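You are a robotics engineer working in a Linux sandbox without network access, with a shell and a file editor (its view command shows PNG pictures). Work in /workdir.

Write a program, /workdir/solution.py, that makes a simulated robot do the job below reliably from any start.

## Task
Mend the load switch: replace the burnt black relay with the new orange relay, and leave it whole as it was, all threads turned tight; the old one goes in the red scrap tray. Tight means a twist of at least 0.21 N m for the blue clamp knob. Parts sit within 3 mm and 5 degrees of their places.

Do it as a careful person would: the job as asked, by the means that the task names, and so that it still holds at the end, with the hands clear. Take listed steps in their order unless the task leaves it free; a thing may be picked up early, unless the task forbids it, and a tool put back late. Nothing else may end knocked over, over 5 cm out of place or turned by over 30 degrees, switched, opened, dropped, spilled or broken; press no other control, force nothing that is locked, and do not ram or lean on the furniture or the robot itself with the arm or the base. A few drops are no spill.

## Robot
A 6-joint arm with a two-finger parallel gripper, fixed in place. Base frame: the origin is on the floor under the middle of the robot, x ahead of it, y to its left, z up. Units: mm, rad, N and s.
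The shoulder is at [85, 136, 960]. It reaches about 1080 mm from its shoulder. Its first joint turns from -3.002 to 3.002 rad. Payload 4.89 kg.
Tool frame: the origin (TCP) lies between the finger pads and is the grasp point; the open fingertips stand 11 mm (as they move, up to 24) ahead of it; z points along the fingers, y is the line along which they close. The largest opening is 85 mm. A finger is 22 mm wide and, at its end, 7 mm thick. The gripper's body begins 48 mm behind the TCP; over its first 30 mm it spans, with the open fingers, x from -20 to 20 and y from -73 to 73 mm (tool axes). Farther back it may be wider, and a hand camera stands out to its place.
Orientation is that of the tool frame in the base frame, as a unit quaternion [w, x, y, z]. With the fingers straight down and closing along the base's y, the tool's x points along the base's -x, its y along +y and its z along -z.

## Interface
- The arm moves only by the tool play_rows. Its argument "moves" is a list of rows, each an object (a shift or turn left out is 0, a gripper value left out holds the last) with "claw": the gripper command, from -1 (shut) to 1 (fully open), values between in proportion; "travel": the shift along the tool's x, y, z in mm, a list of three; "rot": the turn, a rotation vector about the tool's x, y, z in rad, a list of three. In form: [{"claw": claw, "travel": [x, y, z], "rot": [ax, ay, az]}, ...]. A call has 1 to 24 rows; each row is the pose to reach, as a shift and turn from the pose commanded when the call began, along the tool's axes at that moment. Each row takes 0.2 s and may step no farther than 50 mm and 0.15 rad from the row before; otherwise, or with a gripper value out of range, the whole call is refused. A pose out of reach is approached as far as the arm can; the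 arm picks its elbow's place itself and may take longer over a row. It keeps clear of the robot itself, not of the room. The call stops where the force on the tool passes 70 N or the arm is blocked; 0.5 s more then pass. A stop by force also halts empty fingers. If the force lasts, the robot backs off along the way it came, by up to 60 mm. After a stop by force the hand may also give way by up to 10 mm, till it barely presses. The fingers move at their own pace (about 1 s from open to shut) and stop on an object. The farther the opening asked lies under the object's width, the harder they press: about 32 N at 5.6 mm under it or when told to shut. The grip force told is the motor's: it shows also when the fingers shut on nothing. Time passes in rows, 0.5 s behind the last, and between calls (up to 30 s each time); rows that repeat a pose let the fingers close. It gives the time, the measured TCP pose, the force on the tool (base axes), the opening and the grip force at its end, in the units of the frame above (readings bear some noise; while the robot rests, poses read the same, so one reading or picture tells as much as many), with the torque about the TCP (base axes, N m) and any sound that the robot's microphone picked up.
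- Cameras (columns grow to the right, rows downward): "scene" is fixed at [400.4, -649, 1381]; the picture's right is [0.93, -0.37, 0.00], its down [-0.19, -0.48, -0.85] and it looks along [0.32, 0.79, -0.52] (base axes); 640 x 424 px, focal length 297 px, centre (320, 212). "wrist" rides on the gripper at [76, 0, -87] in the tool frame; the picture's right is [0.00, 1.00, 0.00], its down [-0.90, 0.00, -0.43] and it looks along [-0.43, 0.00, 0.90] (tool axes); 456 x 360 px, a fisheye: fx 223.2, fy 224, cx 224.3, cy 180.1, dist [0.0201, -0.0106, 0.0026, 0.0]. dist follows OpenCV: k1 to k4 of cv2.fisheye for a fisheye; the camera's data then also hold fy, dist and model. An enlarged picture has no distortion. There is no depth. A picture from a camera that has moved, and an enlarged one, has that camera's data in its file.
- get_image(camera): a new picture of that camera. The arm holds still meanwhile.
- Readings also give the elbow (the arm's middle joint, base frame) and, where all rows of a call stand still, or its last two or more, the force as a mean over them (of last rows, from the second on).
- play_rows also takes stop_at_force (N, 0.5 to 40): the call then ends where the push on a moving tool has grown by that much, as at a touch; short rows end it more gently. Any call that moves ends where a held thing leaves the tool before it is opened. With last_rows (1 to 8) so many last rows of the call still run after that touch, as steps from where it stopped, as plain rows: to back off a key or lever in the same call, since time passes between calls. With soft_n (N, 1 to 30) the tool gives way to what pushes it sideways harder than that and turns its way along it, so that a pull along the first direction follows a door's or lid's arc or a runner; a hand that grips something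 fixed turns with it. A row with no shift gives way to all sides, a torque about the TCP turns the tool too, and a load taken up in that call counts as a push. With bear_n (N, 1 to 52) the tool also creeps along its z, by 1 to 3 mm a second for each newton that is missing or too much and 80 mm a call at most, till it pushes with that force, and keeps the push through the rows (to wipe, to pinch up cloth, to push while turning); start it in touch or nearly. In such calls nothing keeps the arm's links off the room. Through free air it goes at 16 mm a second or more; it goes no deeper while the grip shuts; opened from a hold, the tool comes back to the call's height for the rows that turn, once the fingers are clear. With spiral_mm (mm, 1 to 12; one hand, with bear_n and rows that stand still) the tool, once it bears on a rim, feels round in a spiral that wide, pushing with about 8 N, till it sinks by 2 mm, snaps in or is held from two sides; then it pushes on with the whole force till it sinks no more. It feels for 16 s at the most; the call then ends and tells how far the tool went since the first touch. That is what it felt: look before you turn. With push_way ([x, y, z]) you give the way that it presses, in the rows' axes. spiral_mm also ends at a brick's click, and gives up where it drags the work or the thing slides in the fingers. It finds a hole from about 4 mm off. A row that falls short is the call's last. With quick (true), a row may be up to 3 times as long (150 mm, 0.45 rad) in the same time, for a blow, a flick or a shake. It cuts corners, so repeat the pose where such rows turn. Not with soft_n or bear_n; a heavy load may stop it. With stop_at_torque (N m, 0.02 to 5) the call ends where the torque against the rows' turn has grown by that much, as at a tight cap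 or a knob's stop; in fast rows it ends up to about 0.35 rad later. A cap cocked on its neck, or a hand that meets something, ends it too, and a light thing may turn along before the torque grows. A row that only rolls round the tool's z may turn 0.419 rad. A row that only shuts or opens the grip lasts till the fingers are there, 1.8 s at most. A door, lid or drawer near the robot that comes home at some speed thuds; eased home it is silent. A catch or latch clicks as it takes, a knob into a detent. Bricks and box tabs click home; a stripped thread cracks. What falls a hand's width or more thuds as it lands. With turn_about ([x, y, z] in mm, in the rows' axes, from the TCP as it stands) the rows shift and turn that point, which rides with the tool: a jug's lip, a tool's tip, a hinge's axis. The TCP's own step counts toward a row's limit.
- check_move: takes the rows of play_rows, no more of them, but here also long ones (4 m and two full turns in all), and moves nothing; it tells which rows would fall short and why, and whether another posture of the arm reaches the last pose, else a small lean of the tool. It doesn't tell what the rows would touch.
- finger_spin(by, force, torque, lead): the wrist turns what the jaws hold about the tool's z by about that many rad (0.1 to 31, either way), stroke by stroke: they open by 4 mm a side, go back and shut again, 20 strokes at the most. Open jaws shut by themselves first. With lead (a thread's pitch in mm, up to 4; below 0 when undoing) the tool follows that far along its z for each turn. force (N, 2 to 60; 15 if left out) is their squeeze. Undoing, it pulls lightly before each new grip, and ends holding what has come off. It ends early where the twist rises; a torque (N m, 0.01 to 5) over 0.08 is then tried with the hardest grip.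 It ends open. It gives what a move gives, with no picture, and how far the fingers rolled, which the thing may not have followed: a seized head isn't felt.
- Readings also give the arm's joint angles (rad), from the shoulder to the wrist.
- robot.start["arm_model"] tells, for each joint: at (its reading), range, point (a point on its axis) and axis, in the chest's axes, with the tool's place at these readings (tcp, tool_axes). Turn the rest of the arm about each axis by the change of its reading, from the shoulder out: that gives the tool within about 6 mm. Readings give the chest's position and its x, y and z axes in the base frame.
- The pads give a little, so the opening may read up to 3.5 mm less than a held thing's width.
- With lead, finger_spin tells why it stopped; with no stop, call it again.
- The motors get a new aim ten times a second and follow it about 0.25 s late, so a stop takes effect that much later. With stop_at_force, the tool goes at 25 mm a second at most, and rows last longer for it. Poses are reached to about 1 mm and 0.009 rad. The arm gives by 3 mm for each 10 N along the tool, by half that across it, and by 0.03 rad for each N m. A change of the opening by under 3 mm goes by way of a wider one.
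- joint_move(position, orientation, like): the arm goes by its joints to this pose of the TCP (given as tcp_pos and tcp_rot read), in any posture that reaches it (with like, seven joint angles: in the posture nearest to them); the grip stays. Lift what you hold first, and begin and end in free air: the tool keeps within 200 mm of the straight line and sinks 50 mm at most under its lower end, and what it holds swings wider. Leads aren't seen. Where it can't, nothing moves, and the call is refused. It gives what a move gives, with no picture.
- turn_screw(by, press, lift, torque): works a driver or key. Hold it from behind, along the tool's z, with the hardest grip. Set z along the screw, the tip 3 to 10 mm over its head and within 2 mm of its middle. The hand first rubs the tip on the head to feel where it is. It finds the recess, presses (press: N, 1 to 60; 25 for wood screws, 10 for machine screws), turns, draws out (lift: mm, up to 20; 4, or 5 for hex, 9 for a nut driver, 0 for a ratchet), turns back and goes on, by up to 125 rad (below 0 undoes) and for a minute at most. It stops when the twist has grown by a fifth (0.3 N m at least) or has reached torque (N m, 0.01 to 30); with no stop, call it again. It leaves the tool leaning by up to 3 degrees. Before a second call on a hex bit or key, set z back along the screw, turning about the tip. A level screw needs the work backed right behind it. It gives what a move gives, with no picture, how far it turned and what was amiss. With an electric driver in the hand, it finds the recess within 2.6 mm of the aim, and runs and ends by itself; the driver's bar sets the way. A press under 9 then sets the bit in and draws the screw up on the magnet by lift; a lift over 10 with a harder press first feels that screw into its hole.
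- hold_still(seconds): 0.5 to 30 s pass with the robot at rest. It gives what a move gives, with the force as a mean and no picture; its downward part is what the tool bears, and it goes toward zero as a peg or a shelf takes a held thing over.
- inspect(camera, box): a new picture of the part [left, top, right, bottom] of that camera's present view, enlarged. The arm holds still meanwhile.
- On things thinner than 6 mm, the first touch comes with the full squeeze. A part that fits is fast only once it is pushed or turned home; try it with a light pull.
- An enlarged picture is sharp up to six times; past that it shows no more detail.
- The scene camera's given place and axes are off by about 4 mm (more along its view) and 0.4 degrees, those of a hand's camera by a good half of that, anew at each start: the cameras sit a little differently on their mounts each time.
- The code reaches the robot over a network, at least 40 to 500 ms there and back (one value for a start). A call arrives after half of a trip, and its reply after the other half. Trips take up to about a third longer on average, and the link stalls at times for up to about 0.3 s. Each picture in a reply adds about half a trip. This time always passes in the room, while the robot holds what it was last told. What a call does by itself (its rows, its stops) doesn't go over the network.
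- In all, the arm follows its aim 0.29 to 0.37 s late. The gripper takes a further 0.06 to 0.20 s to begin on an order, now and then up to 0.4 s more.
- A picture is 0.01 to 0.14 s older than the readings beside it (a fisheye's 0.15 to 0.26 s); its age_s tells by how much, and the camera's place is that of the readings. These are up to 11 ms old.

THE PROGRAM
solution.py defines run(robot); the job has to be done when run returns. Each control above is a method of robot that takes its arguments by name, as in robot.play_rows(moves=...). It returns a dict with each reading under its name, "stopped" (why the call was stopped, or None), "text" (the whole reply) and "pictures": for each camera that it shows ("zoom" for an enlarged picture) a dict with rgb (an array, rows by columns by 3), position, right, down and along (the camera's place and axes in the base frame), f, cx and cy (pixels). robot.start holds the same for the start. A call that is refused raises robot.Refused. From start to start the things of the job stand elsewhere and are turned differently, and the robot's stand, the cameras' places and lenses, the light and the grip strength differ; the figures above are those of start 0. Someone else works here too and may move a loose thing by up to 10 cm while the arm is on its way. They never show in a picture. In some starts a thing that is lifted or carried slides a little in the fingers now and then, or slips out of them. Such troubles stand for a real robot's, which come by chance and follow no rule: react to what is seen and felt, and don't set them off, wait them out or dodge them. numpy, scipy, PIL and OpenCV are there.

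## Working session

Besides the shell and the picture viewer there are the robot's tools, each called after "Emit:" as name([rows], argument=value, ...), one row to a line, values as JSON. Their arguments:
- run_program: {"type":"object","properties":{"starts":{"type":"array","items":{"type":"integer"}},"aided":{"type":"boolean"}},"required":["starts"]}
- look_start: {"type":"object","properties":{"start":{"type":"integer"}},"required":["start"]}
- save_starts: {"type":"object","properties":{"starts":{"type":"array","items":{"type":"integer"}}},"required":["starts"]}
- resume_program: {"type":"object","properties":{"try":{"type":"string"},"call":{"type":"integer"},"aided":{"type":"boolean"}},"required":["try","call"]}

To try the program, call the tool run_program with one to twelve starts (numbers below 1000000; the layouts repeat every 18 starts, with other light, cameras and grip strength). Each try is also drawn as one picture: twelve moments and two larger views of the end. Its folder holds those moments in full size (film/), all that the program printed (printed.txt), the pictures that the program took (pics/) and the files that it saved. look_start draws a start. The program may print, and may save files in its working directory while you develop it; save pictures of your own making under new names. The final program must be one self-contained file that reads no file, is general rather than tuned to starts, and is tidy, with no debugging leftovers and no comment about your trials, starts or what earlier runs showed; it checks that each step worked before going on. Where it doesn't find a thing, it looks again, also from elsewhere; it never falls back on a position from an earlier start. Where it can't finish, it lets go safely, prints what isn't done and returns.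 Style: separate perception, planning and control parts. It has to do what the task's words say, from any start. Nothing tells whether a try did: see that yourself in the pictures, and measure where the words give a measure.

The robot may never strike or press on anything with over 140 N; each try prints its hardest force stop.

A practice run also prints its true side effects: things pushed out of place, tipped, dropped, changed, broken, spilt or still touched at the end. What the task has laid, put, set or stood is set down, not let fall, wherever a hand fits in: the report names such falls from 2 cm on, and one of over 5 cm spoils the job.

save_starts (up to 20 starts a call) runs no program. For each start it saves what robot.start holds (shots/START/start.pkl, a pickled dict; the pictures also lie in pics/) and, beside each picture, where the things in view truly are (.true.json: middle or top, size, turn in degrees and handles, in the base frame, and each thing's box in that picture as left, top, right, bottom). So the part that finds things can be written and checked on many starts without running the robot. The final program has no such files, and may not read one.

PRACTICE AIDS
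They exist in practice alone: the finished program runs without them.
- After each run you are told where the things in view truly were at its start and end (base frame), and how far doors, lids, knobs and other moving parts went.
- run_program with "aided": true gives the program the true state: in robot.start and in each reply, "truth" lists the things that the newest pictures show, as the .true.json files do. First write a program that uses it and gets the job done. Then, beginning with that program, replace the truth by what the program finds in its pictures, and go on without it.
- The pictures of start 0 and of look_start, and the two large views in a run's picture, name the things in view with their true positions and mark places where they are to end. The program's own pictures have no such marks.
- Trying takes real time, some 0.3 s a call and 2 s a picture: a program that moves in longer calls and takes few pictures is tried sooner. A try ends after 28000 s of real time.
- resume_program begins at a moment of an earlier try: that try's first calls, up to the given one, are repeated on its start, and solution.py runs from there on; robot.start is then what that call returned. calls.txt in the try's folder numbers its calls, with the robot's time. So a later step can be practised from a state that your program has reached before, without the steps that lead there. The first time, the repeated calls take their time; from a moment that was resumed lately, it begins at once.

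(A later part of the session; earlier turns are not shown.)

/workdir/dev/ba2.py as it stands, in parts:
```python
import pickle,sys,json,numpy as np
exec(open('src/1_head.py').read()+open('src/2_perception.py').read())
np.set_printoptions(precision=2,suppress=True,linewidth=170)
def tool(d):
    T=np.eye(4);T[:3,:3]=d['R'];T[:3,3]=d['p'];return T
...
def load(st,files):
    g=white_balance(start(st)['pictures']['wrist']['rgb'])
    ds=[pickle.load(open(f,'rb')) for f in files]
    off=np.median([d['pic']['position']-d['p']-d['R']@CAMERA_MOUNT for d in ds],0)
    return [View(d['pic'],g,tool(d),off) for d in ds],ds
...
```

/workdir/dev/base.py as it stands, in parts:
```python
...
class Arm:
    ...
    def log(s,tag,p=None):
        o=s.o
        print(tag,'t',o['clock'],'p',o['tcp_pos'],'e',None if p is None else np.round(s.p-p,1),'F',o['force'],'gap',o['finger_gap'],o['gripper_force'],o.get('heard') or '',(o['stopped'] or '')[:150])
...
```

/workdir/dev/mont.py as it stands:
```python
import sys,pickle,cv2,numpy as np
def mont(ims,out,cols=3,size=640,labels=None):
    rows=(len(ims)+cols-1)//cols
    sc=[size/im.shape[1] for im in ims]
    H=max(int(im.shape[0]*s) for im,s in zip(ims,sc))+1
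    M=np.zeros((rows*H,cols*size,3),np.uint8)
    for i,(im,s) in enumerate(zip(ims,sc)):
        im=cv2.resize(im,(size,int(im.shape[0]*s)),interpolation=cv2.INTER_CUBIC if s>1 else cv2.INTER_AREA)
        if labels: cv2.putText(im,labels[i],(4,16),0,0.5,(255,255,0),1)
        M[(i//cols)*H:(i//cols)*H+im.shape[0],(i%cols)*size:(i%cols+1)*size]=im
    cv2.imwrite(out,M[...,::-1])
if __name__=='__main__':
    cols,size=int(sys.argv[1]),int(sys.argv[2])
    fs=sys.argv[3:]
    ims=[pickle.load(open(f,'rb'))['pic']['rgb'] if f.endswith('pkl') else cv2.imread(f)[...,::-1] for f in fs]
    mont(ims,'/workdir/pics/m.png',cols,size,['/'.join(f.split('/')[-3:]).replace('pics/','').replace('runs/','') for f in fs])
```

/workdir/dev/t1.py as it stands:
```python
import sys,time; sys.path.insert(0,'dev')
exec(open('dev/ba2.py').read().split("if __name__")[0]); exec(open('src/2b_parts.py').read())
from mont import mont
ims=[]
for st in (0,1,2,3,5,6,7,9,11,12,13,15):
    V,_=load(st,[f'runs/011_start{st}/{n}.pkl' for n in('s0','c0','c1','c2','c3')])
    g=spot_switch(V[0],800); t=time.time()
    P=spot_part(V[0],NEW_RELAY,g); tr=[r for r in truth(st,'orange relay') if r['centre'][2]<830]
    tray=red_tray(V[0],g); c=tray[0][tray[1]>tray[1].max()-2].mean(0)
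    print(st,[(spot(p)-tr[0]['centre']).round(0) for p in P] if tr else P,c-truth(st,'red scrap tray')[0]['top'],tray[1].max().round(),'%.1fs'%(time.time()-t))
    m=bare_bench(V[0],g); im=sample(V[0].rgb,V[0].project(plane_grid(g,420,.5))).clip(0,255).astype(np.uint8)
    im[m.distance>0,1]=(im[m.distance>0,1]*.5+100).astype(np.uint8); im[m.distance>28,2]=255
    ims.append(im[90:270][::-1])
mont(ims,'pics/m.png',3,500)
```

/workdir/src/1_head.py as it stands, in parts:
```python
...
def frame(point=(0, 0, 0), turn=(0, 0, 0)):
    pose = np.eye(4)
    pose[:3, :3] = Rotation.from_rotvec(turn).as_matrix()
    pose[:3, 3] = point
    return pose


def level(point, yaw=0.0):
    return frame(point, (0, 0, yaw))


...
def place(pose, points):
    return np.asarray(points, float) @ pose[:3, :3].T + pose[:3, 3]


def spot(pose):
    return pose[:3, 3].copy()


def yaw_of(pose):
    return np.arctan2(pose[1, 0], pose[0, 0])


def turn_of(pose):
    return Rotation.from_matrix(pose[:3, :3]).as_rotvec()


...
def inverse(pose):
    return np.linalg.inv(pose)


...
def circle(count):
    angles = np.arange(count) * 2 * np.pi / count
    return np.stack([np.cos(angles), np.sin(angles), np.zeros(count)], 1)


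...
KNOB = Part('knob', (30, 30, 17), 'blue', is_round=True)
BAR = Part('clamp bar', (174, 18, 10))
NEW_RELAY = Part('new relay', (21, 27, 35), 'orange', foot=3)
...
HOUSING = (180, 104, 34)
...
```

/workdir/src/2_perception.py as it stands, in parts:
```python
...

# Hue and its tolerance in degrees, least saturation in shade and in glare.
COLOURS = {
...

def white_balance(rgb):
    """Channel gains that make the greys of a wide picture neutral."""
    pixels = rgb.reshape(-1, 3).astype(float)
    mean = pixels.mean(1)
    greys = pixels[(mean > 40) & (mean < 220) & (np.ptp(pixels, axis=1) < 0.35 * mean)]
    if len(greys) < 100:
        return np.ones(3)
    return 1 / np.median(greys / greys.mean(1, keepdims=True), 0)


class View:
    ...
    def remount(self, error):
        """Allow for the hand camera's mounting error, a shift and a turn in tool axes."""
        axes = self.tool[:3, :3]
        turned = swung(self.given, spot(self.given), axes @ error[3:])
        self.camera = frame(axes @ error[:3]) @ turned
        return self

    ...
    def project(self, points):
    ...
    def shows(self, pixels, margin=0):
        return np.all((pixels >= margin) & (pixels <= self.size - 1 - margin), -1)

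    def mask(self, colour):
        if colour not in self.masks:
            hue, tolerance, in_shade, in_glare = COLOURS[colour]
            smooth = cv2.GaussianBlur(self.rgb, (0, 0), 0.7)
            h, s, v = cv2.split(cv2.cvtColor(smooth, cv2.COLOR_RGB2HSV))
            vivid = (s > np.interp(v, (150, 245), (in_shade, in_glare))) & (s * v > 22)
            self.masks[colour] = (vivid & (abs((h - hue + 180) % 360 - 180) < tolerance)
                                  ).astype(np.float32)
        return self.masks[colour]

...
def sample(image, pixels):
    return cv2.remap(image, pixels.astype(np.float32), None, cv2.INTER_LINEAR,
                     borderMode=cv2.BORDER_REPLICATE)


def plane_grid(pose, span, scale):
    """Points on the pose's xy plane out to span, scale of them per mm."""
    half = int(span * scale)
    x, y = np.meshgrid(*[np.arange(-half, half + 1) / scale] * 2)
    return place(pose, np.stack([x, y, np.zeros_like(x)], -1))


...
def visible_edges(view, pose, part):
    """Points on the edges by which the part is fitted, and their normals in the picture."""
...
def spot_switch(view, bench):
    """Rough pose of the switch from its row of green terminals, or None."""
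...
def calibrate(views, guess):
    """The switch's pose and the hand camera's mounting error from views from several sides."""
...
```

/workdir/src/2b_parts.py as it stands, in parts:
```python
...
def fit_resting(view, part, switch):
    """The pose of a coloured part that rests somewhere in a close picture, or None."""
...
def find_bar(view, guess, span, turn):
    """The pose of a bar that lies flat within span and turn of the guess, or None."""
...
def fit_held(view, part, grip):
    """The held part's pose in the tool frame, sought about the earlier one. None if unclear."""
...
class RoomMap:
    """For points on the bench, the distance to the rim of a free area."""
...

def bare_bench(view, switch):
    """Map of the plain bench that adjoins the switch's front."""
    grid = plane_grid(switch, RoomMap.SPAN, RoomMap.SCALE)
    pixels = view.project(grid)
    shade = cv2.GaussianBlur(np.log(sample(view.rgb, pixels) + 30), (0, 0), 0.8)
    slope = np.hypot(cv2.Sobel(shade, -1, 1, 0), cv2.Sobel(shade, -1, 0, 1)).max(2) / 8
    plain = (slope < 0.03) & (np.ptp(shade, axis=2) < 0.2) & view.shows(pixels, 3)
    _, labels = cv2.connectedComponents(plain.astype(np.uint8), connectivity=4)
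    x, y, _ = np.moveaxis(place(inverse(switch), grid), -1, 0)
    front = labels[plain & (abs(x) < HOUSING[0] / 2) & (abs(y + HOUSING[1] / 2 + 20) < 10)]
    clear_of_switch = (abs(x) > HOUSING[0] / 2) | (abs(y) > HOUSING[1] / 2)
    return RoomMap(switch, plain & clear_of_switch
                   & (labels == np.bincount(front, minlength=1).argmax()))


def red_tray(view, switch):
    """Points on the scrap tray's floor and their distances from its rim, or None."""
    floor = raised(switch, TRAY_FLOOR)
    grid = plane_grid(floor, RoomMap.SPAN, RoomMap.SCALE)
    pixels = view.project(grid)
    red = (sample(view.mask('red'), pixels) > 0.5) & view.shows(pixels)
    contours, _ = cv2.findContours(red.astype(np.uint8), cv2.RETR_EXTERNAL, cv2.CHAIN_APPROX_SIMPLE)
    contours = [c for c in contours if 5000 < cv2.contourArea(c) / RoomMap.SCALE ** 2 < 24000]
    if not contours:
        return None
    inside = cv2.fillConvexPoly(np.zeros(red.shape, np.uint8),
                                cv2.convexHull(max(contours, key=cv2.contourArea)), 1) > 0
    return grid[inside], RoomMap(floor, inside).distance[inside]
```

```bash
cd /workdir && python3 - <<'E'
s=open('src/2_perception.py').read()
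a=s.index('# Hue and its tolerance'); b=s.index('def white_balance')
s=s[:a]+'''# Hue, its tolerance (degrees) and least saturation, each in shade and in glare.
COLOURS = {
    'blue': ((218, 215), (22, 22), (0.45, 0.3)),
    'green': ((128, 128), (35, 35), (0.28, 0.2)),
    'red': ((357, 359), (13, 13), (0.45, 0.3)),
    'orange': ((29, 36), (15, 22), (0.55, 0.1)),
}


'''+s[b:]
a=s.index("            hue, tolerance, in_shade"); b=s.index("        return self.masks[colour]")
s=s[:a]+'''            smooth = cv2.GaussianBlur(self.rgb, (0, 0), 0.7)
            h, s, v = cv2.split(cv2.cvtColor(smooth, cv2.COLOR_RGB2HSV))
            hue, tolerance, saturation = (np.interp(v, (150, 235), ends) for ends in COLOURS[colour])
            fits = (abs((h - hue + 180) % 360 - 180) < tolerance) & (s > saturation) & (s * v > 22)
            self.masks[colour] = fits.astype(np.float32)
'''+s[b:]
open('src/2_perception.py','w').write(s)
s=open('src/2b_parts.py').read()
a=s.index('def bare_bench'); b=s.index('def red_tray')
s=s[:a]+'''def bare_bench(view, switch):
    """Map of the bare bench between the switch's back and the bench's front edge."""
    grid = plane_grid(switch, RoomMap.SPAN, RoomMap.SCALE)
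    x, y, _ = np.moveaxis(place(inverse(switch), grid), -1, 0)
    pixels = view.project(grid)
    shade = cv2.GaussianBlur(np.log(sample(view.rgb, pixels) + 30), (0, 0), 0.8)
    slope = np.hypot(cv2.Sobel(shade, -1, 1, 0), cv2.Sobel(shade, -1, 0, 1)).max(2) / 8
    free = (slope < 0.07) & (np.ptp(shade, axis=2) < 0.2) & view.shows(pixels, 3)
    free &= (y < HOUSING[1] / 2) & ((abs(x) > HOUSING[0] / 2) | (y < -HOUSING[1] / 2))
    faint_edges = (slope > 0.025) & (y < -HOUSING[1] / 2 - 25) & (y > -230)
    lines = cv2.HoughLines(faint_edges.astype(np.uint8), 1, np.pi / 720, 120)
    if lines is not None:
        offset, angle = lines.reshape(-1, 2)[0]
        rows, columns = np.indices(free.shape)
        side = columns * np.cos(angle) + rows * np.sin(angle) - offset
        free &= side * side[len(side) // 2, len(side) // 2] > 0
    return RoomMap(switch, free)


'''+s[b:]
open('src/2b_parts.py','w').write(s)
E
python3 dev/t1.py && cat > dev/t2.py <<'E'
import sys,time,glob; sys.path.insert(0,'dev')
exec(open('dev/ba2.py').read().split("if __name__")[0]); exec(open('src/2b_parts.py').read())
from mont import mont
def draw(v,part,T):
    im=v.rgb.clip(0,255).astype(np.uint8).copy()
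    if T is not None:
        for p in v.project(place(T,visible_edges(v,T,part)[0])): cv2.circle(im,tuple((p*16).astype(int).tolist()),12,(0,255,255),-1,cv2.LINE_AA,4)
    return im
if __name__=='__main__':
  ims=[]
  for st in (0,1,5,6,7,9,11):
    V,D=load(st,[f'runs/011_start{st}/{n}.pkl' for n in('s0','c0','c1','c2','c3','r1')])
    S,e=calibrate(V[1:5],spot_switch(V[0],800)); v=V[5].remount(e); t=time.time()
    T=fit_resting(v,NEW_RELAY,S); tr=[r for r in D[5]['truth'] if r['name']=='orange relay' and r['centre'][2]<830]
    print(st,None if T is None else (spot(T),np.degrees(yaw_of(T)).round(1),T[2,2]),[(r['centre'],r['yaw']%180) for r in tr],'%.1fs'%(time.time()-t)); ims.append(draw(v,NEW_RELAY,T))
  fs=sorted(glob.glob('runs/00[67]_start4/?.pkl')); V,D=load(4,fs); V={f[7]+f[-5]:v for f,v in zip(fs,V)}
  for n,part,z in (('6c',BAR,20.5),('6d',BAR,20.5),('7f',BAR,22),('7c',NEW_RELAY,19.5),('7d',NEW_RELAY,19.5),('7h',KNOB,18),('7i',KNOB,18)):
    t=time.time(); g=fit_held(V[n],part,frame((0,0,z),(np.pi,0,0)))
    print(n,None if g is None else (spot(g),np.degrees(turn_of(g@frame(turn=(np.pi,0,0))))),'%.1fs'%(time.time()-t)); ims.append(draw(V[n],part,None if g is None else V[n].tool@g))
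  t=time.time();T=find_bar(V['6e'],level((560,430,805),0),100,np.pi/2); print(spot(T),np.degrees(yaw_of(T)),time.time()-t); ims.append(draw(V['6e'],BAR,T))
  mont(ims,'pics/m2.png',5,380)
E
python3 dev/t2.py
```

```text
0 [array([ 0., -0.,  0.])] [ 3.39 -0.75  0.  ] 62.0 0.1s
1 [array([ 3., -3.,  0.])] [ 5.33 -4.1   0.  ] 64.0 0.1s
2 [array([ 3., -3.,  0.])] [ 4.17 -2.96  0.  ] 64.0 0.1s
3 [array([ 1., -0.,  0.])] [ 2.58 -0.39  0.  ] 62.0 0.0s
5 [array([ 1., -2.,  0.])] [ 2.97 -1.42  0.  ] 66.0 0.1s
6 [array([-1., -1.,  0.])] [ 5.72 -3.51  0.  ] 64.0 0.1s
7 [array([-1.,  1.,  0.]), array([108., 416.,  -4.])] [ 1.25 -2.91  0.  ] 64.0 0.1s
9 [array([-3., -0.,  0.])] [ 1.08 -0.44  0.  ] 64.0 0.0s
11 [array([-3., -2.,  0.])] [-0.14 -1.1   0.  ] 64.0 0.1s
12 [array([-0.,  2.,  0.])] [ 1.16 -1.16  0.  ] 64.0 0.1s
13 [array([ 1.,  8., -4.])] [ 2.26 -0.09  0.  ] 64.0 0.1s
15 [array([-2., -3.,  0.])] [  3.21 -14.3    0.  ] 62.0 0.1s
0 (array([268.47, 642.66, 813.83]), np.float64(-4.6), np.float64(0.9999999999999999)) [([267.0, 650.0, 817.0], 178.0)] 0.2s
1 None [([378.0, 621.0, 817.0], 58.0)] 0.0s
5 (array([609.53, 488.93, 812.9 ]), np.float64(128.6), np.float64(1.0)) [([594.0, 487.0, 817.0], 122.0)] 0.2s
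6 None [([485.0, 555.0, 817.0], 93.0)] 0.0s
7 None [([489.0, 706.0, 817.0], 61.0)] 0.2s
9 (array([390.38, 614.85, 814.66]), np.float64(69.1), np.float64(0.9999999999999946)) [([388.0, 620.0, 817.0], 65.0)] 0.2s
11 (array([440.05, 637.85, 814.55]), np.float64(29.6), np.float64(0.999999999999996)) [([440.0, 646.0, 817.0], 26.0)] 0.2s
6c (array([-1.86, -0.56, 19.23]), array([-0.  ,  0.27, -0.1 ])) 0.0s
6d (array([-1.72, -0.53, 19.63]), array([-0.  ,  0.32, -0.05])) 0.0s
7f (array([-2.77, -0.91, 20.46]), array([-0.  ,  0.23, -0.09])) 0.1s
7c (array([-3.18, -0.36, 20.94]), array([-0.07, -4.87, -0.35])) 0.2s
7d (array([-3.52, -0.34, 20.71]), array([-0.17, -4.67, -0.37])) 0.2s
7h (array([-7.01, -0.75, 23.1 ]), array([-0.02,  7.85, -0.01])) 0.3s
7i (array([-7.4 , -0.33, 23.86]), array([ 0.07,  6.68, -0.01])) 0.2s
[529.28 419.32 805.48] -45.11993393952111 1.1250200271606445
```

```bash
cd /workdir && python3 -c "
import cv2,numpy as np
a=cv2.imread('pics/m.png');b=cv2.imread('pics/m2.png');a=cv2.resize(a,None,fx=.6,fy=.6);o=np.zeros((a.shape[0]+b.shape[0],b.shape[1],3),np.uint8);o[:len(b)]=b;o[len(b):,:a.shape[1]]=a;cv2.imwrite('pics/m.png',o)"
```

```text
(no output)
```

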